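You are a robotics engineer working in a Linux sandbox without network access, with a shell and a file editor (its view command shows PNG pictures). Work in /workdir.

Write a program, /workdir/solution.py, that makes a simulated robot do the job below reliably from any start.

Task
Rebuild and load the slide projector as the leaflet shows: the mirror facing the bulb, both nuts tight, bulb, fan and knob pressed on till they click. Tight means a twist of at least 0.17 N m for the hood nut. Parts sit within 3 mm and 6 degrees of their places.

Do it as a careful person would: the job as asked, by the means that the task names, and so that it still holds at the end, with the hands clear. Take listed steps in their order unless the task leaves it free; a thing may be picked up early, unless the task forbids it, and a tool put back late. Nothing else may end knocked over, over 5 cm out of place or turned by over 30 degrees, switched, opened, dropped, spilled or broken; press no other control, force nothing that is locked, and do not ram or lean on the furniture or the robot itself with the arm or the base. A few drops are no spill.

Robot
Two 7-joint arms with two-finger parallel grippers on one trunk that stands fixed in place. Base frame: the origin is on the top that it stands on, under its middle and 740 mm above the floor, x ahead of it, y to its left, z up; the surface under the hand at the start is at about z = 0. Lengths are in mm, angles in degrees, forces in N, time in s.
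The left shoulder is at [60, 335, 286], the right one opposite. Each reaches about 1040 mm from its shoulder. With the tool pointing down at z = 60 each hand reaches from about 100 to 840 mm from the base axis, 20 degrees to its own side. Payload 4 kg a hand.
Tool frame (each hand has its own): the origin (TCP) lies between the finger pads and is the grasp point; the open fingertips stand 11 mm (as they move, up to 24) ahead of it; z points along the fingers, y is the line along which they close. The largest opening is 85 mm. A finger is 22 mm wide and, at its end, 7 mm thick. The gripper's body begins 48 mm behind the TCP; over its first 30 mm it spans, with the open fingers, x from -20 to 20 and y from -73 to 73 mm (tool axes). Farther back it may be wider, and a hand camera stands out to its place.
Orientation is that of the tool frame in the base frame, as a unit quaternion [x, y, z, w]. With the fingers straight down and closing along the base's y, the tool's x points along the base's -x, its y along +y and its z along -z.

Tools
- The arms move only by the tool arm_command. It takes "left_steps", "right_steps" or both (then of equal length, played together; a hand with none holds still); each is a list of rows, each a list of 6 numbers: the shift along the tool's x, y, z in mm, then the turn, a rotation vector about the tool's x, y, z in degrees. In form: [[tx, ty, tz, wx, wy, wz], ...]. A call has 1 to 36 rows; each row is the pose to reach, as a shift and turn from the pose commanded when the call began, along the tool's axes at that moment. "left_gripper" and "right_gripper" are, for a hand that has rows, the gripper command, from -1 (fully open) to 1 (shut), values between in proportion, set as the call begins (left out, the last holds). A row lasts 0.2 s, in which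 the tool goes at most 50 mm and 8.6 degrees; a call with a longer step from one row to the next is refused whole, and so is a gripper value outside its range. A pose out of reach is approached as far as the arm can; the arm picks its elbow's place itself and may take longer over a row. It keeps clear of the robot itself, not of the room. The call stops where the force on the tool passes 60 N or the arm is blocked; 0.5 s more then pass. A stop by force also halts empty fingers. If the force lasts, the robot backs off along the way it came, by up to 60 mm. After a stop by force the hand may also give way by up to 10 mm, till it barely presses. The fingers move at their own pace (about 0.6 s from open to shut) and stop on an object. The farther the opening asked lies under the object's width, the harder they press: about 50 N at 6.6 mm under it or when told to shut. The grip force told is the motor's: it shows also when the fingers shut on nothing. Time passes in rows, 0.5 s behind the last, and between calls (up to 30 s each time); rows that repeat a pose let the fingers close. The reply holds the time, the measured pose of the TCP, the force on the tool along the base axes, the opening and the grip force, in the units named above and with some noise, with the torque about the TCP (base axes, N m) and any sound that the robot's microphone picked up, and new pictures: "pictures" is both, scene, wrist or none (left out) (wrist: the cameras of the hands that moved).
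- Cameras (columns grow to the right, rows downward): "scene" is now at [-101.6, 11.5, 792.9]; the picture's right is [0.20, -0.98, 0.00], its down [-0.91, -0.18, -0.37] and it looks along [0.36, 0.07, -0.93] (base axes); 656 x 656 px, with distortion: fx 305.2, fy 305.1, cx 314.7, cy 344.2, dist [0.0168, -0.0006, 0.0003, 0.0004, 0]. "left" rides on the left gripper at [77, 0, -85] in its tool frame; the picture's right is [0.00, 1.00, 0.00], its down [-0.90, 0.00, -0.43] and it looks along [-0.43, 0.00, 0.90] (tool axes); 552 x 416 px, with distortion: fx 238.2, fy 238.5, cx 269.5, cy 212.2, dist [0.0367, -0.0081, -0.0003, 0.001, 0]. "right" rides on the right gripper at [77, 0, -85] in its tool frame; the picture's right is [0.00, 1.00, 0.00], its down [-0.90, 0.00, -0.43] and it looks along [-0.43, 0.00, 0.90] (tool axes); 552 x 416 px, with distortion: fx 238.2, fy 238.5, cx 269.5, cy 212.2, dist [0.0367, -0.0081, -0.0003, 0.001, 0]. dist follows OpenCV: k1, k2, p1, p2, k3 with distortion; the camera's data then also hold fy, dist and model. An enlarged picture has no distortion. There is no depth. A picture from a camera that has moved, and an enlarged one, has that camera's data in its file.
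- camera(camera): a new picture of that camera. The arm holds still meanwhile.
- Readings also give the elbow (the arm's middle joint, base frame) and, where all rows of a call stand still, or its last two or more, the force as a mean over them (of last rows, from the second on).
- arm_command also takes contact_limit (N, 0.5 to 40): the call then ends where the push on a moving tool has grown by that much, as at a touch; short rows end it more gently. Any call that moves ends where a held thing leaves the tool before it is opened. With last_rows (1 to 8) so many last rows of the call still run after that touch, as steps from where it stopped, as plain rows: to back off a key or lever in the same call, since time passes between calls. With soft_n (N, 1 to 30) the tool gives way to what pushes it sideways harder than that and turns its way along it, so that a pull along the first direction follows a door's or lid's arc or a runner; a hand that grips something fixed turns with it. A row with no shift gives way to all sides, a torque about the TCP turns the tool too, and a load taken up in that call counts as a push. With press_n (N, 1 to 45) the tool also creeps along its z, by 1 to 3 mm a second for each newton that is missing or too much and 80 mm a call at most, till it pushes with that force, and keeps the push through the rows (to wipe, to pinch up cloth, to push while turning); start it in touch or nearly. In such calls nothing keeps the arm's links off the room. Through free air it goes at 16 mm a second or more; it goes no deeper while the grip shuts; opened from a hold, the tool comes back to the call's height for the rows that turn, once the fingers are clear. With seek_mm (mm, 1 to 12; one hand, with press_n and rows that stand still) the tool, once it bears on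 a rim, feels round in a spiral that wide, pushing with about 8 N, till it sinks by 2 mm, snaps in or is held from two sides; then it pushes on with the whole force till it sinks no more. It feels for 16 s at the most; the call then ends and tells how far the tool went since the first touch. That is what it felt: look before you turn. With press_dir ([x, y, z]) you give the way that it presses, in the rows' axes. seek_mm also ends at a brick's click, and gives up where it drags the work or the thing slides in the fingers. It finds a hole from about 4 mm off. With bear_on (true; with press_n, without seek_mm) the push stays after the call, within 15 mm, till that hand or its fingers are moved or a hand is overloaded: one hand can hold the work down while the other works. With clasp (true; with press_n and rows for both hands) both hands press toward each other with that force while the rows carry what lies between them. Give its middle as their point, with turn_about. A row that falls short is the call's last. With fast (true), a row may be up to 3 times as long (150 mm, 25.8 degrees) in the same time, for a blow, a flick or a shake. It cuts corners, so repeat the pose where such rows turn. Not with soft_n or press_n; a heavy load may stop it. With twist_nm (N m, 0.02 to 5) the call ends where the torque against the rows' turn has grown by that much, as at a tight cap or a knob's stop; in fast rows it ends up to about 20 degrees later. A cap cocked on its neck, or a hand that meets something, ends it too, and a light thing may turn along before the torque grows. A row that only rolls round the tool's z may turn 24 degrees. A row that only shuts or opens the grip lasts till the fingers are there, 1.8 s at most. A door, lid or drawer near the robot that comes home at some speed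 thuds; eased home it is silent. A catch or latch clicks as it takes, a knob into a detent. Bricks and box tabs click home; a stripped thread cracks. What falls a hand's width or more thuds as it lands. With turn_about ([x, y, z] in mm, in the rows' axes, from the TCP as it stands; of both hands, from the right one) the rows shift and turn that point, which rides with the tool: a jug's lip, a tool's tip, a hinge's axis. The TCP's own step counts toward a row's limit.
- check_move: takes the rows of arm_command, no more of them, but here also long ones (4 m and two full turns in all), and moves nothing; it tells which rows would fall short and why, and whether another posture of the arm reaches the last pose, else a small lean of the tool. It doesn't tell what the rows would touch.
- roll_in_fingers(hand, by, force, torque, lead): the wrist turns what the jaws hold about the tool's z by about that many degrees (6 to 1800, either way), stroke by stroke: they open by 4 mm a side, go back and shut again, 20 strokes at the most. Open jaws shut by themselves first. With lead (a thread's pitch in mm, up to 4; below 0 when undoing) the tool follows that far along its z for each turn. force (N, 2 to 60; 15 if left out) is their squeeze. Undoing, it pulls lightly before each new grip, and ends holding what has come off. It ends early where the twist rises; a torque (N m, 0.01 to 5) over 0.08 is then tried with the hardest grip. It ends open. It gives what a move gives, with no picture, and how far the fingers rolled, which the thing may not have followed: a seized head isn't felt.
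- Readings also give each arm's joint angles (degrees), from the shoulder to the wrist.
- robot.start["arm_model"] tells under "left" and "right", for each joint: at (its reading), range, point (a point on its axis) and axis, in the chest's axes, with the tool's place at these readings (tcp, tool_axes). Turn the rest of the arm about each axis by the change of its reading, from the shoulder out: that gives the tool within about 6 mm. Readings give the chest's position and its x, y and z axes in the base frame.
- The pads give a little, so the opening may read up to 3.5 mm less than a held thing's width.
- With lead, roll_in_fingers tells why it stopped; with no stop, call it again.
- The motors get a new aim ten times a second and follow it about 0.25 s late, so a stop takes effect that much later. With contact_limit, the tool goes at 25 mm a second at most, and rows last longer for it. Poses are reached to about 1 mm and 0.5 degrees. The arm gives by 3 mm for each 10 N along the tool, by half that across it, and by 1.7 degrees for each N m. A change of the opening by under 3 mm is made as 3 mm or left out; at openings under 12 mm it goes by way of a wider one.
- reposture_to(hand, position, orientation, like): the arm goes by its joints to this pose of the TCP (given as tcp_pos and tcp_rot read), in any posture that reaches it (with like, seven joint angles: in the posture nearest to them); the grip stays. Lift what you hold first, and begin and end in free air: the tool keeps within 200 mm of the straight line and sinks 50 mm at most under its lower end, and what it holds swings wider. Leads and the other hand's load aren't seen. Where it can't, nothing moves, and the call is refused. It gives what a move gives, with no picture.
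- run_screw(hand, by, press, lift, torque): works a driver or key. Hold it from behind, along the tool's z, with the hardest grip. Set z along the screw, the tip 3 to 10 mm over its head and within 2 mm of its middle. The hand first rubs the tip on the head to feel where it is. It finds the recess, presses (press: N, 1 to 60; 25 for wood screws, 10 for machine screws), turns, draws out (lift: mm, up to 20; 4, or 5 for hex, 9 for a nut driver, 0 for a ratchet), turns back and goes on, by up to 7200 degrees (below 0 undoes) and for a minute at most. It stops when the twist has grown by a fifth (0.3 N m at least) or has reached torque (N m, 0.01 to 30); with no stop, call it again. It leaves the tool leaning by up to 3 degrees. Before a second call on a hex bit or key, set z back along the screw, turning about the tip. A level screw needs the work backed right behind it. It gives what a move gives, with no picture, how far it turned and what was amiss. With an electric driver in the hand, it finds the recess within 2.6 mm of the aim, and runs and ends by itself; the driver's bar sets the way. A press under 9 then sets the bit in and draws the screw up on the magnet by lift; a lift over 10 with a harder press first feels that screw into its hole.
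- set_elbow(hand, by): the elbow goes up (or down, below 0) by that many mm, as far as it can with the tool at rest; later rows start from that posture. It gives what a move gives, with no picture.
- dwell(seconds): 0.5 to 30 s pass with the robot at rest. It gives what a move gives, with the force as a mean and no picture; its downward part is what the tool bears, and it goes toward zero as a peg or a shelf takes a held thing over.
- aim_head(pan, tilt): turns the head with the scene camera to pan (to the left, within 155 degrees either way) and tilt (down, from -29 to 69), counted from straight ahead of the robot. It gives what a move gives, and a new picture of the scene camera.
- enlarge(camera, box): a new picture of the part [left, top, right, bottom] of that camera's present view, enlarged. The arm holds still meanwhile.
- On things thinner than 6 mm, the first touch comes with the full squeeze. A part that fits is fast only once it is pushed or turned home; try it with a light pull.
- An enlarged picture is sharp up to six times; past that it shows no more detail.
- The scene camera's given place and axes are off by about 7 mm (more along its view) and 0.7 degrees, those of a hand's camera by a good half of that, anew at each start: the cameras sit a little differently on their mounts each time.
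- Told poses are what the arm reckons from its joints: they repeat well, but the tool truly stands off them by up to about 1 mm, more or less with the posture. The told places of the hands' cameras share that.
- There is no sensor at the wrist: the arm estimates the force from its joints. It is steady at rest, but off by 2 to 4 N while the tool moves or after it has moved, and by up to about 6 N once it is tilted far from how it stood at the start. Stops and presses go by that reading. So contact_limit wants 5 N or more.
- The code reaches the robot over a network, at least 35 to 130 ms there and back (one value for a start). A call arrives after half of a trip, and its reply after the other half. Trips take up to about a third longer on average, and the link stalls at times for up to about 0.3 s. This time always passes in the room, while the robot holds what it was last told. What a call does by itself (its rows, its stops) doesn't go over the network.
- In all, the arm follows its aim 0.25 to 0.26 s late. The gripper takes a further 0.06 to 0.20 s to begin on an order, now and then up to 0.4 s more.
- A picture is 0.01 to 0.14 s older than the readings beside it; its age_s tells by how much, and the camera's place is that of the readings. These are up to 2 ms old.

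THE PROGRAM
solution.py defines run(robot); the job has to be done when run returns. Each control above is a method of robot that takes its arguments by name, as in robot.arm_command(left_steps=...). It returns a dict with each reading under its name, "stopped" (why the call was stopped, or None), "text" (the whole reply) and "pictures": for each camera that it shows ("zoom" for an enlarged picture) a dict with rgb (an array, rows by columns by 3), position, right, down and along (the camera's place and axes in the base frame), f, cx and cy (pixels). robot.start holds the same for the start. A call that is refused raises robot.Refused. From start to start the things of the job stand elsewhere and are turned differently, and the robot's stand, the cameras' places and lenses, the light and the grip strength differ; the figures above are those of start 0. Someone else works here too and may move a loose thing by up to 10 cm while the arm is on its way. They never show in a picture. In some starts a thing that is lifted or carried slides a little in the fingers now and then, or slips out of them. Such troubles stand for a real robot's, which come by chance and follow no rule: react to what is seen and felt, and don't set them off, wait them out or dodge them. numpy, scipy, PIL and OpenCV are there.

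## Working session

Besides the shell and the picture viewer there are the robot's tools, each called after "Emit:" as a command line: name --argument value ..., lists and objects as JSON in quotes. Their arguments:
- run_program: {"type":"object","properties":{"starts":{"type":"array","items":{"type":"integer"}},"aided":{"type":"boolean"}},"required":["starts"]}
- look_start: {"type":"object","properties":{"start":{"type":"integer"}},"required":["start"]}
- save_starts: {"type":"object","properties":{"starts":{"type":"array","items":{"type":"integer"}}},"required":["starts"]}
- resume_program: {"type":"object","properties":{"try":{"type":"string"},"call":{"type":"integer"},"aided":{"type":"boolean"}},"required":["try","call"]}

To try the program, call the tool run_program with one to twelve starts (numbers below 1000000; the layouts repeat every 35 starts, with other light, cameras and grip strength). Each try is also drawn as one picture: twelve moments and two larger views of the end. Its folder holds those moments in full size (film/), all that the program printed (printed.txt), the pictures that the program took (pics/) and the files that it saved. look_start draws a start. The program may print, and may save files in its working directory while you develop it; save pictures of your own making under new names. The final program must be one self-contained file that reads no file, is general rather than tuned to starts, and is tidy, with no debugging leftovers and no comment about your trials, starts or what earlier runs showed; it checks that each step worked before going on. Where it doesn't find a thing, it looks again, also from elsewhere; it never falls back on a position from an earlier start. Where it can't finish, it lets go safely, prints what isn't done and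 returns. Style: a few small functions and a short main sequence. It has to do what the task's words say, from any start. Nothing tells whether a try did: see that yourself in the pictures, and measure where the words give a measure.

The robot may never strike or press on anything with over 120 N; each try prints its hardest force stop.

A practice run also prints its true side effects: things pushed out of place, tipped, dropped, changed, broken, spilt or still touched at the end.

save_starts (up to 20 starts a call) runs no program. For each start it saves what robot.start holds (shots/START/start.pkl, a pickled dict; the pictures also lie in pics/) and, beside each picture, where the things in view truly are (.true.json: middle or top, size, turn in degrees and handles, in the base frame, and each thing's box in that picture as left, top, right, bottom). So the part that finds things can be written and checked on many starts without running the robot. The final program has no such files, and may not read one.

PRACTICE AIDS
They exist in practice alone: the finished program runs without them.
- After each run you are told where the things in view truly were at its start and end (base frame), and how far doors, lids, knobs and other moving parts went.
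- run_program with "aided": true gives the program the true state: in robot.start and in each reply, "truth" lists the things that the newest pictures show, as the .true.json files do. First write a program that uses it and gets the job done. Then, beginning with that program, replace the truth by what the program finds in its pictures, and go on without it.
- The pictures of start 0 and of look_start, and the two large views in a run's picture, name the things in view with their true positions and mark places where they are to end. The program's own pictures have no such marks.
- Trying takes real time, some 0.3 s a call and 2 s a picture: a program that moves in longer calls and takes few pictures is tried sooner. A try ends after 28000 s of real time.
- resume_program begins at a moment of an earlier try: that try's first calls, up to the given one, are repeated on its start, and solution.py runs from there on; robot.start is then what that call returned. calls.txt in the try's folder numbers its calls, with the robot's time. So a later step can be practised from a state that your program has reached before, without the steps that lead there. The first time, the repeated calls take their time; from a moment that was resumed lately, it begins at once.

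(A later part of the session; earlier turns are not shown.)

Emit:
run_program --starts '[105,106,107,109,111,115]' --aided true

```text
start 105: the program ran to its end; ended at 2584 s after 870 calls; force stops 0; side effects: none; picture: runs/025_start105/film.png
truly, at the start (base frame, mm): projector body middle [278.0, 72.0, 58.0], turned -139.0 degrees; red-framed mirror middle [224.0, 361.0, 29.0], turned -91.0 degrees; condenser lens middle [226.0, 433.0, 29.0], turned -91.0 degrees; green heat filter middle [225.0, 397.0, 29.0], turned -91.0 degrees; condenser lens middle [223.0, 325.0, 29.0], turned -91.0 degrees; lamp hood middle [395.0, 474.0, 40.0], turned 7.0 degrees; projection lens middle [423.0, -306.0, 23.0], turned 2.0 degrees; slide magazine middle [374.0, -205.0, 13.0], turned -84.0 degrees; white photo slide middle [258.0, -244.0, 31.0], turned -77.0 degrees; blue photo slide middle [236.0, -151.0, 31.0], turned -77.0 degrees; yellow photo slide middle [272.0, -307.0, 31.0], turned -77.0 degrees; green photo slide middle [243.0, -182.0, 31.0], turned -77.0 degrees; red photo slide middle [265.0, -275.0, 31.0], turned -77.0 degrees; orange photo slide middle [251.0, -213.0, 31.0], turned -77.0 degrees; projector bulb middle [537.0, 347.0, 9.0], turned 8.0 degrees; focus knob middle [45.0, -104.0, 9.0], turned 165.0 degrees
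truly, at the end (base frame, mm): projector body middle [277.0, 72.0, 58.0], turned -139.0 degrees; red-framed mirror middle [361.0, 93.0, 63.0], turned -139.0 degrees; condenser lens middle [319.0, 55.0, 63.0], turned -139.0 degrees; green heat filter middle [301.0, 39.0, 65.0], turned -139.0 degrees; condenser lens middle [283.0, 24.0, 63.0], turned 41.0 degrees; lamp hood middle [343.0, 76.0, 80.0], turned -139.0 degrees; projection lens middle [228.0, -24.0, 64.0], turned -139.0 degrees; slide magazine middle [267.0, 138.0, 53.0], turned -138.0 degrees; white photo slide middle [301.0, 167.0, 69.0], turned 41.0 degrees; blue photo slide middle [287.0, 156.0, 69.0], turned 41.0 degrees; yellow photo slide middle [274.0, 144.0, 69.0], turned 42.0 degrees; green photo slide middle [260.0, 132.0, 69.0], turned 42.0 degrees; red photo slide middle [247.0, 120.0, 69.0], turned 42.0 degrees; orange photo slide middle [234.0, 107.0, 69.0], turned -138.0 degrees; projector bulb middle [340.0, 74.0, 63.0], turned -62.0 degrees; focus knob middle [166.0, 48.0, 53.0], turned 116.0 degrees
rear condenser: it slipped out of the fingers (practice)
heat filter: the heat filter is not in the fingers
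front condenser: it slipped out of the fingers (practice)
front nut: it slipped out of the fingers (practice)
front nut: the front nut is not tight
white slide: it slipped out of the fingers (practice)
blue slide: it slipped out of the fingers (practice)
yellow slide: it slipped out of the fingers (practice)
green slide: it slipped out of the fingers (practice)
green slide: the right arm did not get there: it fell short
green slide: the right arm did not get there: it fell short
green slide: the right arm did not get there: it fell short
green slide: the right arm did not get there: it fell short
green slide: the right arm did not get there: it fell short

start 106: the program ran to its end; ended at 3769 s after 1137 calls; force stops 0; side effects: none; picture: runs/025_start106/film.png
truly, at the start (base frame, mm): projector body middle [204.0, 38.0, 58.0], turned -89.0 degrees; red-framed mirror middle [247.0, 291.0, 29.0], turned -96.0 degrees; condenser lens middle [254.0, 362.0, 29.0], turned -96.0 degrees; green heat filter middle [250.0, 326.0, 29.0], turned -96.0 degrees; condenser lens middle [243.0, 255.0, 29.0], turned -96.0 degrees; lamp hood middle [405.0, 420.0, 40.0], turned 95.0 degrees; projection lens middle [427.0, -298.0, 23.0], turned 84.0 degrees; slide magazine middle [433.0, 21.0, 13.0], turned 97.0 degrees; white photo slide middle [268.0, -266.0, 31.0], turned -116.0 degrees; blue photo slide middle [311.0, -180.0, 31.0], turned -116.0 degrees; yellow photo slide middle [240.0, -323.0, 31.0], turned -116.0 degrees; green photo slide middle [297.0, -208.0, 31.0], turned -116.0 degrees; red photo slide middle [254.0, -294.0, 31.0], turned -116.0 degrees; orange photo slide middle [282.0, -237.0, 31.0], turned -116.0 degrees; projector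 bulb middle [171.0, 298.0, 9.0], turned -68.0 degrees; orange fan middle [603.0, 343.0, 16.0], turned 92.0 degrees
truly, at the end (base frame, mm): projector body middle [204.0, 38.0, 58.0], turned -89.0 degrees; lamp hood middle [243.0, 91.0, 80.0], turned -88.0 degrees; projection lens middle [246.0, -63.0, 64.0], turned -89.0 degrees; slide magazine middle [147.0, 71.0, 53.0], turned 92.0 degrees; white photo slide middle [146.0, 116.0, 69.0], turned 92.0 degrees; blue photo slide middle [146.0, 98.0, 69.0], turned -88.0 degrees; yellow photo slide middle [147.0, 80.0, 69.0], turned -88.0 degrees; green photo slide middle [147.0, 62.0, 69.0], turned -88.0 degrees; red photo slide middle [147.0, 44.0, 69.0], turned 92.0 degrees; orange photo slide middle [148.0, 26.0, 69.0], turned 92.0 degrees; orange fan middle [241.0, 154.0, 60.0], turned 92.0 degrees; focus knob middle [151.0, -63.0, 53.0], turned 143.0 degrees; hood nut middle [275.0, 174.0, 109.0], turned 50.0 degrees; hood nut middle [207.0, 22.0, 109.0], turned -18.0 degrees
bulb: the bulb is not in the fingers
bulb: it slipped out of the fingers (practice)
rear condenser: it slipped out of the fingers (practice)
rear condenser: the left arm did not get there: stopped in row 3 (left hand): the force on the tool changed by as much as was asked; the commanded pose now lies on the row's line, as far along as the tool got
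rear condenser: the right arm did not get there: it fell short
rear condenser: the right arm did not get there: it fell short
rear condenser: the right arm did not get there: it fell short
rear condenser: the right arm did not get there: it fell short
rear condenser: the right arm did not get there: it fell short
rear condenser: the right arm did not get there: it fell short
rear condenser: the right arm did not get there: it fell short
rear condenser: the right arm did not get there: it fell short
rear condenser: the left arm did not get there: it fell short
rear condenser: the right arm did not get there: it fell short
rear condenser: the left arm did not get there: it fell short
rear condenser: the right arm did not get there: it fell short
rear condenser: the right arm did not get there: it fell short
rear nut: it slipped out of the fingers (practice)
white slide: it slipped out of the fingers
white slide: it slipped out of the fingers (practice)
red slide: it slipped out of the fingers (practice)
orange slide: it slipped out of the fingers (practice)

start 107: the program ran to its end; ended at 1744 s after 563 calls; force stops 0; side effects: none; picture: runs/025_start107/film.png
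truly, at the start (base frame, mm): projector body middle [348.0, -25.0, 58.0], turned -95.0 degrees; red-framed mirror middle [160.0, 214.0, 29.0], turned -80.0 degrees; condenser lens middle [148.0, 285.0, 29.0], turned -80.0 degrees; green heat filter middle [154.0, 250.0, 29.0], turned -80.0 degrees; condenser lens middle [166.0, 179.0, 29.0], turned -80.0 degrees; lamp hood middle [452.0, 368.0, 40.0], turned -10.0 degrees; projection lens middle [541.0, -359.0, 23.0], turned -89.0 degrees; slide magazine middle [109.0, -71.0, 13.0], turned -105.0 degrees; white photo slide middle [287.0, -325.0, 31.0], turned -90.0 degrees; blue photo slide middle [288.0, -229.0, 31.0], turned -90.0 degrees; yellow photo slide middle [286.0, -389.0, 31.0], turned -90.0 degrees; green photo slide middle [288.0, -261.0, 31.0], turned -90.0 degrees; red photo slide middle [287.0, -357.0, 31.0], turned -90.0 degrees; orange photo slide middle [287.0, -293.0, 31.0], turned -90.0 degrees; projector bulb middle [460.0, 172.0, 9.0], turned -176.0 degrees; orange fan middle [143.0, 64.0, 16.0], turned 69.0 degrees
truly, at the end (base frame, mm): projector body middle [348.0, -25.0, 58.0], turned -95.0 degrees; condenser lens middle [386.0, -56.0, 63.0], turned -95.0 degrees; lamp hood middle [392.0, 23.0, 80.0], turned -95.0 degrees; projection lens middle [379.0, -130.0, 64.0], turned -95.0 degrees; slide magazine middle [296.0, 14.0, 53.0], turned -95.0 degrees; white photo slide middle [299.0, 59.0, 69.0], turned -95.0 degrees; blue photo slide middle [298.0, 40.0, 69.0], turned -95.0 degrees; yellow photo slide middle [297.0, 23.0, 69.0], turned 85.0 degrees; green photo slide middle [295.0, 4.0, 69.0], turned -95.0 degrees; red photo slide middle [294.0, -13.0, 69.0], turned -95.0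 degrees; orange photo slide middle [292.0, -31.0, 69.0], turned -95.0 degrees; projector bulb middle [392.0, 19.0, 63.0], turned 5.0 degrees; focus knob middle [285.0, -120.0, 53.0], turned 167.0 degrees; hood nut middle [433.0, 102.0, 109.0], turned -140.0 degrees; hood nut middle [350.0, -41.0, 109.0], turned 97.0 degrees
front nut: the front nut is not tight
knob: it slipped out of the fingers (practice)
magazine: it slipped out of the fingers
red slide: it slipped out of the fingers (practice)

start 109: the program ran to its end; ended at 2044 s after 697 calls; force stops 0; side effects: none; picture: runs/025_start109/film.png
truly, at the start (base frame, mm): projector body middle [285.0, 97.0, 58.0], turned 179.0 degrees; red-framed mirror middle [265.0, 352.0, 29.0], turned -90.0 degrees; condenser lens middle [265.0, 424.0, 29.0], turned -90.0 degrees; green heat filter middle [265.0, 388.0, 29.0], turned -90.0 degrees; condenser lens middle [265.0, 316.0, 29.0], turned -90.0 degrees; lamp hood middle [443.0, 448.0, 40.0], turned 35.0 degrees; projection lens middle [543.0, -381.0, 23.0], turned 57.0 degrees; slide magazine middle [310.0, -169.0, 13.0], turned -62.0 degrees; white photo slide middle [205.0, -253.0, 31.0], turned -90.0 degrees; blue photo slide middle [205.0, -157.0, 31.0], turned -90.0 degrees; yellow photo slide middle [205.0, -317.0, 31.0], turned -90.0 degrees; green photo slide middle [205.0, -189.0, 31.0], turned -90.0 degrees; red photo slide middle [205.0, -285.0, 31.0], turned -90.0 degrees; orange photo slide middle [205.0, -221.0, 31.0], turned -90.0 degrees; projector bulb middle [436.0, 241.0, 9.0], turned -116.0 degrees; orange fan middle [164.0, 262.0, 16.0], turned -1.0 degrees
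truly, at the end (base frame, mm): projector body middle [285.0, 97.0, 58.0], turned 179.0 degrees; red-framed mirror middle [361.0, 55.0, 63.0], turned 179.0 degrees; condenser lens middle [256.0, 57.0, 63.0], turned 179.0 degrees; green heat filter middle [280.0, 57.0, 63.0], turned 179.0 degrees; condenser lens middle [304.0, 56.0, 63.0], turned 179.0 degrees; lamp hood middle [337.0, 56.0, 80.0], turned 179.0 degrees; projection lens middle [183.0, 58.0, 64.0], turned 179.0 degrees; slide magazine middle [322.0, 152.0, 53.0], turned -1.0 degrees; white photo slide middle [367.0, 151.0, 69.0], turned 179.0 degrees; blue photo slide middle [349.0, 152.0, 69.0], turned -1.0 degrees; yellow photo slide middle [331.0, 152.0, 69.0], turned -1.0 degrees; green photo slide middle [313.0, 153.0, 69.0], turned -1.0 degrees; red photo slide middle [295.0, 153.0, 69.0], turned -1.0 degrees; orange photo slide middle [277.0, 153.0, 69.0], turned -1.0 degrees; projector bulb middle [332.0, 56.0, 63.0], turned 69.0 degrees; focus knob middle [186.0, 153.0, 53.0], turned -105.0 degrees
fan: the fan is not in the fingers
fan: it has turned too far in the fingers
heat filter: it slipped out of the fingers (practice)
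hood: it slipped out of the fingers (practice)
lens: it slipped out of the fingers (practice)
white slide: it slipped out of the fingers (practice)
orange slide: it slipped out of the fingers (practice)

start 111: the program ran to its end; ended at 2271 s after 751 calls; force stops 0; side effects: none; picture: runs/025_start111/film.png
truly, at the start (base frame, mm): projector body middle [312.0, -32.0, 58.0], turned -90.0 degrees; red-framed mirror middle [158.0, 136.0, 29.0], turned -73.0 degrees; condenser lens middle [136.0, 205.0, 29.0], turned -73.0 degrees; green heat filter middle [147.0, 171.0, 29.0], turned -73.0 degrees; condenser lens middle [169.0, 102.0, 29.0], turned -73.0 degrees; lamp hood middle [529.0, 316.0, 40.0], turned -162.0 degrees; projection lens middle [245.0, -517.0, 23.0], turned -177.0 degrees; slide magazine middle [432.0, -556.0, 13.0], turned -133.0 degrees; white photo slide middle [275.0, -356.0, 31.0], turned -109.0 degrees; blue photo slide middle [306.0, -265.0, 31.0], turned -109.0 degrees; yellow photo slide middle [254.0, -417.0, 31.0], turned -109.0 degrees; green photo slide middle [296.0, -296.0, 31.0], turned -109.0 degrees; red photo slide middle [265.0, -386.0, 31.0], turned -109.0 degrees; orange photo slide middle [285.0, -326.0, 31.0], turned -109.0 degrees; projector bulb middle [457.0, 80.0, 9.0], turned 132.0 degrees; orange fan middle [315.0, 376.0, 16.0], turned 67.0 degrees
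truly, at the end (base frame, mm): projector body middle [311.0, -32.0, 58.0], turned -89.0 degrees; condenser lens middle [352.0, -59.0, 63.0], turned -90.0 degrees; lamp hood middle [350.0, 21.0, 80.0], turned -89.0 degrees; projection lens middle [352.0, -132.0, 64.0], turned -89.0 degrees; slide magazine middle [256.0, 2.0, 53.0], turned -89.0 degrees; white photo slide middle [255.0, 47.0, 69.0], turned -89.0 degrees; blue photo slide middle [255.0, 29.0, 69.0], turned -89.0 degrees; yellow photo slide middle [256.0, 11.0, 69.0], turned -89.0 degrees; green photo slide middle [255.0, -7.0, 69.0], turned -89.0 degrees; red photo slide middle [256.0, -25.0, 69.0], turned 91.0 degrees; orange photo slide middle [256.0, -43.0, 69.0], turned -89.0 degrees; projector bulb middle [351.0, 17.0, 63.0], turned 14.0 degrees; orange fan middle [350.0, 84.0, 60.0], turned 180.0 degrees; focus knob middle [257.0, -132.0, 53.0], turned -165.0 degrees; hood nut middle [384.0, 103.0, 109.0], turned 44.0 degrees; hood nut middle [315.0, -48.0, 109.0], turned -172.0 degrees
fan: it slipped out of the fingers (practice)
front condenser: it slipped out of the fingers (practice)
rear nut: it slipped out of the fingers (practice)
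rear nut: it slipped out of the fingers
front nut: it slipped out of the fingers
lens: it slipped out of the fingers (practice)
magazine: it slipped out of the fingers (practice)
red slide: it slipped out of the fingers

start 115: the program ran to its end; ended at 1603 s after 467 calls; force stops 0; side effects: none; picture: runs/025_start115/film.png
truly, at the start (base frame, mm): projector body middle [330.0, 70.0, 58.0], turned -90.0 degrees; red-framed mirror middle [257.0, 397.0, 29.0], turned -122.0 degrees; condenser lens middle [295.0, 458.0, 29.0], turned -122.0 degrees; green heat filter middle [276.0, 427.0, 29.0], turned -122.0 degrees; condenser lens middle [238.0, 366.0, 29.0], turned -122.0 degrees; lamp hood middle [495.0, 377.0, 40.0], turned -103.0 degrees; projection lens middle [355.0, -261.0, 24.0], turned -133.0 degrees; slide magazine middle [204.0, -404.0, 13.0], turned 173.0 degrees; white photo slide middle [136.0, -148.0, 31.0], turned -57.0 degrees; blue photo slide middle [84.0, -68.0, 31.0], turned -57.0 degrees; yellow photo slide middle [170.0, -202.0, 31.0], turned -57.0 degrees; green photo slide middle [101.0, -95.0, 31.0], turned -57.0 degrees; red photo slide middle [153.0, -175.0, 31.0], turned -57.0 degrees; orange photo slide middle [118.0, -121.0, 31.0], turned -57.0 degrees; projector bulb middle [131.0, 14.0, 9.0], turned 167.0 degrees; orange fan middle [471.0, 186.0, 16.0], turned 58.0 degrees
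truly, at the end (base frame, mm): projector body middle [330.0, 70.0, 58.0], turned -90.0 degrees; red-framed mirror middle [257.0, 397.0, 29.0], turned -122.0 degrees; condenser lens middle [295.0, 458.0, 29.0], turned -122.0 degrees; green heat filter middle [276.0, 427.0, 29.0], turned -122.0 degrees; condenser lens middle [238.0, 366.0, 29.0], turned -122.0 degrees; lamp hood middle [495.0, 377.0, 40.0], turned -103.0 degrees; projection lens middle [355.0, -261.0, 24.0], turned -133.0 degrees; slide magazine middle [204.0, -404.0, 13.0], turned 173.0 degrees; white photo slide middle [136.0, -148.0, 31.0], turned -57.0 degrees; blue photo slide middle [84.0, -68.0, 31.0], turned -57.0 degrees; yellow photo slide middle [170.0, -202.0, 31.0], turned -57.0 degrees; green photo slide middle [101.0, -95.0, 31.0], turned -57.0 degrees; red photo slide middle [153.0, -175.0, 31.0], turned -57.0 degrees; orange photo slide middle [118.0, -121.0, 31.0], turned -57.0 degrees; projector bulb middle [131.0, 14.0, 9.0], turned 167.0 degrees; orange fan middle [505.0, 37.0, 15.0], turned -135.0 degrees
fan: it slipped out of the fingers (practice)
fan: the fan is out of reach
fan: the fan is out of reach
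fan: the fan is out of reach
fan: the fan is out of reach
fan: the fan is out of reach
fan: the fan is out of reach
fan: the fan is out of reach
fan: the fan is out of reach
fan: the fan is out of reach
fan: the fan is out of reach
fan: the fan is out of reach
fan: the fan is out of reach
fan: the fan is out of reach
fan: the fan is out of reach
fan: the fan is out of reach
fan: the fan is out of reach
fan: the fan is out of reach
fan: the fan is out of reach
fan: the fan is out of reach
Stopped, as the fan is not in its place. Not done: fan, bulb, mirror, rear condenser, heat filter, front condenser, hood, rear nut, front nut, knob, lens, magazine, white slide, blue slide, yellow slide, green slide, red slide, orange slide.
```

```bash
cd /workdir; ./sm 025 | sed 's/it slipped out of the fingers/slip/g; s/ (practice)//g; s/did not get there/DNGT/g' | cut -c1-2300
```

```text
025_start105  L1.21 L1.12 #78| fan:l4 g0.8 p16:0.9 p30:-0.3! #100| bulb:l8 g0.1 p16:1.3 p30:0.0! #125| mirr:r2 g-0.7 i1.23 #143| REV[] rear:l16 DROP <<rear condenser slip []>> L1.23 rear:r30* g0.9 L1.50 rear:r26 g-0.3 i1.18 #221| heat:l16 <<heat filter the heat filter is not in the fingers ['optics rack']>> L0.94 L1.05 heat:l14 g0.9 i1.00 #262| fron:l11 DROP <<front condenser slip []>> L1.24 fron:l28* g0.0 i1.31 fron:l18 g-0.3 i1.04 #321| REV[] hood:l1 g-0.9 i1.10 #345| rear:r2 g6.3 T2.2 #369| fron:l2 DROP <<front nut slip []>> L1.35 fron:l1 g6.3 T4.0 <<front nut the front nut is not tight []>> L1.37 T0.5 #431| knob:l4 g2.3 p16:2.7 p30:1.5! #451| lens:l4 g0.6 p8:0.5 #473| maga:r0 g3.2 i0.95 #494| whit:l0 DROP <<white slide slip []>> L1.13 whit:l7 g-1.0 i0.66 #531| blue:l0 DROP <<blue slide slip []>> L1.11 blue:r0 g-0.7 i0.68 #569| yell:l0 DROP <<yellow slide slip []>> L0.86 L1.28 yell:r0 g-0.5 i0.87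 #617| gree:l0 DROP <<green slide slip []>> L1.18 L1.17 gree:r4 <<green slide the right arm DNGT: it fell short []>> L1.24 gree:r4 <<green slide the right arm DNGT: it fell short []>> L1.24 gree:r4 <<green slide the right arm DNGT: it fell short []>> L1.21 gree:r4 <<green slide the right arm DNGT: it fell short []>> L1.22 gree:r4 <<green slide the right arm DNGT: it fell short []>> L1.24 gree:l31* g-2.5 L1.13 gree:r42* g-0.2 i0.91 gree:l1 g-1.1 i0.80 #813| red:l0 g-1.1 i0.78 #832| oran:l0 g-0.6 i1.13 #851| REV[] REV[] #870|
025_start106  L0.65 L1.21 L0.91 L1.10 #83| fan:l0 g0.8 p16:1.3 p30:1.2 p40:-0.0! #106| bulb:r4* g-1.5 L1.23 bulb:r8 <<bulb the bulb is not in the fingers ['bulb']>> L1.21 bulb:r9 DROP <<bulb slip []>> L1.21 bulb:l12* g-0.7 L1.09 bulb:l8 g-0.4 p16:1.1 p30:0.0! #229| mirr:r0 g-1.3 i1.33 #249| REV[] rear:r0 DROP <<rear condenser slip []>> L0.92 L1.49 rear:l22* <<rear condenser the left arm DNGT: stopped in row 3 (left hand): the force on >> L1.15 L1.33 rear:r27 <<rear condenser the right arm DNGT: it fell short []>> L1.36 rear:r22 <<rear condenser the right arm DNGT: it fell short []>> L1.29 rear:r27 <<rear condenser the right arm DNGT: it fell short []>> L1.26 rear:r22 <<rear condenser the right arm DNGT: it fell short []>> L1.27 rear:r27 <<rear condenser the right arm DNGT: it fell short []>> L1.28 rear:r22 <<rear condenser the right arm DNGT: it fell short []>> L1.28 rear:r27 <<rear condenser the right arm DNGT: it fell short []>> L1.29 rear:r22 <<rear condenser the right arm DNGT: it fell short []>> L1.28 rear:l23* <<rear condenser the left arm DNGT: it fell short []>> L1.31 rear:r27 <<rear condenser the right arm DNGT: it fell short []>> L1.28 rear:l23* <<rear condenser the left arm DNGT: it fell short []>> L1.37 rear:r22 <<rear condenser the right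 arm DNGT: it fell short []>> L1.14 rear:r27 <<rear condenser the right arm DNGT: it fell short []>> L1.29 rear:l22* g1.1 L1.17 rear:l27* g-0.0 i0.96 rear:r14 g-0.5 i1.09 #655| heat:l16 g-0.1 i1.00 #674| fron:l16 g-0.1 i0.88 #691| REV[] hood:l1 g-0.8 i1.08 #716| rear:r2 DROP <<rear nut slip []>> L1.23 rear:l11* g-1.2 L1.27 rear:r5 g5.6 T0.0 #790| fron:r0 g6.3 T1.5 #815| knob:r0 g1.8 p16:1.4 p30:0.2! #840| lens:r13 g0.4 p8:0.4 #862| maga:l0 g1.1 i1.23 #881| whit:l0 <<white slide slip []>> L0.77 L1.28 whit:l51* DROP <<white slide slip []>> L1.50 whit:l31* g-1.3 L1.45 whit:l34 g-0.1 i1.30 #972| blue:r0 g0.7 i0.84 #990| yell:l0 g-0.4 i1.13 #1009| gree:l0 g-0.1 i0.93 #1026| red:l0 DROP <<red slide slip []>> L0.88 red:l2 g0.3 i0.70 #1063| oran:l0 DROP <<orange slide slip []>> L0.90 L0.56 L0.95 oran:l2 g0.3 i0.69 #1120| REV[] REV[] #1137|
025_start107  L1.31 L1.16 #77| fan:r0 g1.6 p16:0.6 p30:-0.7! #100| bulb:r11* g-1.6 L1.38 bulb:r7 g-0.5 p16:0.8 p30:-0.4! #150| mirr:r2 g-1.8 i1.18 #167| REV[] rear:r0 g-1.3 i0.97 #193| heat:r16 g0.5 i0.90 #211| fron:r18 g0.0 i0.99 #228| REV[] hood:l1 g0.2 i1.12 #252| rear:r2 g5.0 T-0.3 #276| fron:r2 g5.5 T3.3 <<front nut the front nut is not tight []>> L1.28 T0.1 #312| knob:l2 DROP <<knob slip []>> L1.32 knob:l0 g1.6 p16:1.0 p30:0.0! #355| lens:r13 g-0.0 p8:0.0 #376| maga:l2* <<magazine slip []>> L1.43 maga:r0 g1.2 i1.04 #412| whit:r9 g-1.1 i1.09 #430| blue:l0 g0.1 i1.18 #448| yell:r2 g0.1 i0.88 #468| gree:l0 g-0.0 i0.98 #486| red:l1 DROP <<red slide slip []>> L1.21 red:l0 g-0.0 i0.88 #526| oran:l0 g0.5 i1.05 #543| REV[] REV[] #563|
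025_start109  L1.20 L1.15 #79| fan:r2 <<fan the fan is not in the fingers ['fan']>> L1.19 fan:r4 <<fan it has turned too far in the fingers []>> L1.23 fan:l6 g1.3 p16:0.6 p30:-0.4! #149| bulb:r11* g0.1 L1.22 bulb:l8 g-0.6 p16:0.8 p30:-0.2! #199| mirr:r2 g-0.9 i1.21 #218| REV[] rear:r0 g-2.0 i1.04 #248| heat:l16 DROP <<heat filter slip []>> L1.15 heat:l18 g-0.5 i1.05 #286| fron:l16 g-0.4 i1.08 #303| REV[] hood:l5 DROP <<hood slip []>> L0.77 L0.69 L0.59 L0.96 hood:l1 g-0.4 i1.09 #368| rear:l1 g6.1 T2.3 #391| fron:l1 g5.6 T-0.1 #415| knob:r0 g2.2 p16:1.8 p30:0.6! #440| lens:r4 DROP <<lens slip []>> L1.23 lens:r13 g0.1 p8:0.0 #481| maga:l0 g2.0 i1.30 #500| whit:l0 DROP <<white slide slip []>> L1.49 whit:l31* g-0.2 L1.34 whit:l34 g0.2 i1.06 #566| blue:l0 g-0.4 i0.93 #583| yell:l0 g-0.0 i1.00 #601| gree:l0 g-0.7 i0.79 #618| red:l0 g0.0 i0.97 #636| oran:l0 DROP <<orange slide slip []>> L1.20 oran:r0 g-0.4 i1.15 #675| REV[] REV[] #697|
025_start111  L1.22 L1.17 #76| fan:l2 DROP <<fan slip []>> L0.99 L1.21 fan:r0 g1.0 p16:1.3 p30:-0.1! #125| bulb:r11* g-1.1 L1.31 bulb:r7 g0.3 p16:1.2 p30:0.3! #174| mirr:r0 g-1.9 i1.15 #192| REV[] rear:r0 g-1.0 i0.97 #219| heat:r14 g10.4 p16:0.0 #240| fron:r7 DROP <<front condenser slip []>> L1.17 fron:r9 g-0.7 i0.77 #277| REV[] hood:l4 g-0.5 i0.91 #302| rear:l2 DROP <<rear nut slip []>> L1.19 rear:l17* g0.1 L1.20 rear:l16* g0.5 L1.23 rear:r13 <<rear nut slip []>> L1.10 rear:r11* g-0.4 L1.17 rear:l5 g3.5 T1.0 #448| fron:l0 <<front nut slip []>> L1.32 fron:r0 g5.1 T1.2 #493| knob:l2 g1.1 p16:0.8 p30:0.8 p40:-0.0! #522| lens:r13 DROP <<lens slip []>> L0.96 L1.31 lens:r3 g1.4 p8:1.0 #569| maga:r0 DROP <<magazine slip []>> L1.34 maga:r0 g2.2 i1.23 #605| whit:r9 g0.1 i1.09 #623| blue:l0 g0.2 i1.13 #641| yell:r9 g-0.4 i1.09 #660| gree:l0 g-0.0 i0.94 #678|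 red:r9 <<red slide slip []>> L0.81 red:r11 g-0.1 i0.74 #713| oran:l0 g0.2 i1.08 #732| REV[] REV[] #751|
025_start115  L1.31 L1.33 #77| fan:l0 DROP <<fan slip []>> L0.73 L1.25 fan:l0 <<fan the fan is out of reach ['body']>> L1.41 L1.28 fan:l0 <<fan the fan is out of reach ['body']>> L1.40 L1.29 fan:l0 <<fan the fan is out of reach ['body']>> L1.40 L1.26 fan:l0 <<fan the fan is out of reach ['body']>> L1.41 L1.28 fan:l0 <<fan the fan is out of reach ['body']>> L1.41 L1.30 fan:l0 <<fan the fan is out of reach ['body']>> L1.41 L1.28 fan:l0 <<fan the fan is out of reach ['body']>> L1.40 L1.29 fan:l0 <<fan the fan is out of reach ['body']>> L1.40 L1.28 fan:l0 <<fan the fan is out of reach ['body']>> L1.42 L1.29 fan:l0 <<fan the fan is out of reach ['body']>> L1.41 L1.27 fan:l0 <<fan the fan is out of reach ['body']>> L1.40 L1.28 fan:l0 <<fan the fan is out of reach ['body']>> L1.39 L1.27 fan:l0 <<fan the fan is out of reach ['body']>> L1.39 L1.28 fan:l0 <<fan the fan is out of reach ['body']>> L1.39 L1.28 fan:l0 <<fan the fan is out of reach ['body']>> L1.41 L1.30 fan:l0 <<fan the fan is out of reach ['body']>> L1.41 L1.27 fan:l0 <<fan the fan is out of reach ['body']>> L1.41 L1.27 fan:l0 <<fan the fan is out of reach ['body']>> L1.41 L1.28 fan:l0 <<fan the fan is out of reach ['body']>> #467|
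```

```bash
cd /workdir; ls; wc -l src/*.py; cat x1.py; ls runs | tail -20
```

```text
__pycache__
ba.py
bodyP.pkl
build.py
calib.pkl
devv.py
dm
ed.py
eng.py
errs
fitbody.py
fitparts.py
gt.pkl
kin.py
lg
lib0.py
mkstates.py
mont.py
pics
qs
runs
shots
sm
solution.py
src
src_old
start0
t1.py
t10.py
t11.py
t12.py
t13.py
t14.py
t15.py
t16.py
t17.py
t18.py
t19.py
t2.py
t20.py
t21.py
t22.py
t23.py
t24.py
t25.py
t26.py
t27.py
t28.py
t29.py
t3.py
t30.py
t31.py
t32.py
t33.py
t34.py
t35.py
t36.py
t37.py
t38.py
t39.py
t4.py
t40.py
t41.py
t42.py
t43.py
t44.py
t45.py
t46.py
t5.py
t6.py
t7.py
t8.py
t9.py
tmp
views2.pkl
x1.py
x2.py
x3.py
   95 src/a_geo.py
  216 src/b_shapes.py
  267 src/c_vision.py
  329 src/d_things.py
  166 src/e_arms.py
  412 src/f_job.py
   25 src/g_main.py
   99 src/z_dev.py
 1609 total
RESUME = None
DROPS = .25
_Fitter = Fitter
class Fitter(_Fitter):
    def __init__(self, robot):
        super().__init__(Spy(robot)); _N['bench'] = self
        self.dice = np.random.default_rng(int(abs(robot.start['left_tcp_pos'][0]) * 10 + abs(robot.start['right_tcp_pos'][1]) * 1000)); self.dropped = set()

    def get_ready(self):
        if RESUME: return restore(self, pickle.load(open(RESUME, 'rb')))
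        super().get_ready(); checkpoint(self, 'ready')

    def bring_home(self, part, doubtful=()):
        n = _N['calls']
        super().bring_home(part, doubtful)
        if _N['calls'] > n: checkpoint(self, part.name.replace(' ', '_'))

    def insert(self, arm, grip, part, seat, spin):
        if self.dice.random() < DROPS and part not in self.dropped:
            self.dropped.add(part)
            a, b = arm.pose, seat.pose(seat.depth + 39) @ spin @ inv(part.local); u = self.dice.uniform(.05, 1)
            self.go(arm, at(a[:3, 3] * (1 - u) + b[:3, 3] * u, a if u < .5 else b))
            arm.grip(min(grip.width + 20, 85)); arm.grip(0); log('DROP', part.name, u, part.pose)
            raise Trouble('it slipped out of the fingers (practice)')
        return super().insert(arm, grip, part, seat, spin)

_run = run
def run(robot):
    try: _run(robot)
    except Exception:
        log(traceback.format_exc()); checkpoint(_N['bench'], 'crash'); raise
    log('==== end', 'call', _N['calls'], 'cpu', time.process_time())
023_start43
023_start44
024_start70
024_start71
024_start72
024_start73
024_start74
024_start75
024_start76
024_start77
024_start78
024_start79
024_start80
024_start81
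025_start105
025_start106
025_start107
025_start109
025_start111
025_start115
```

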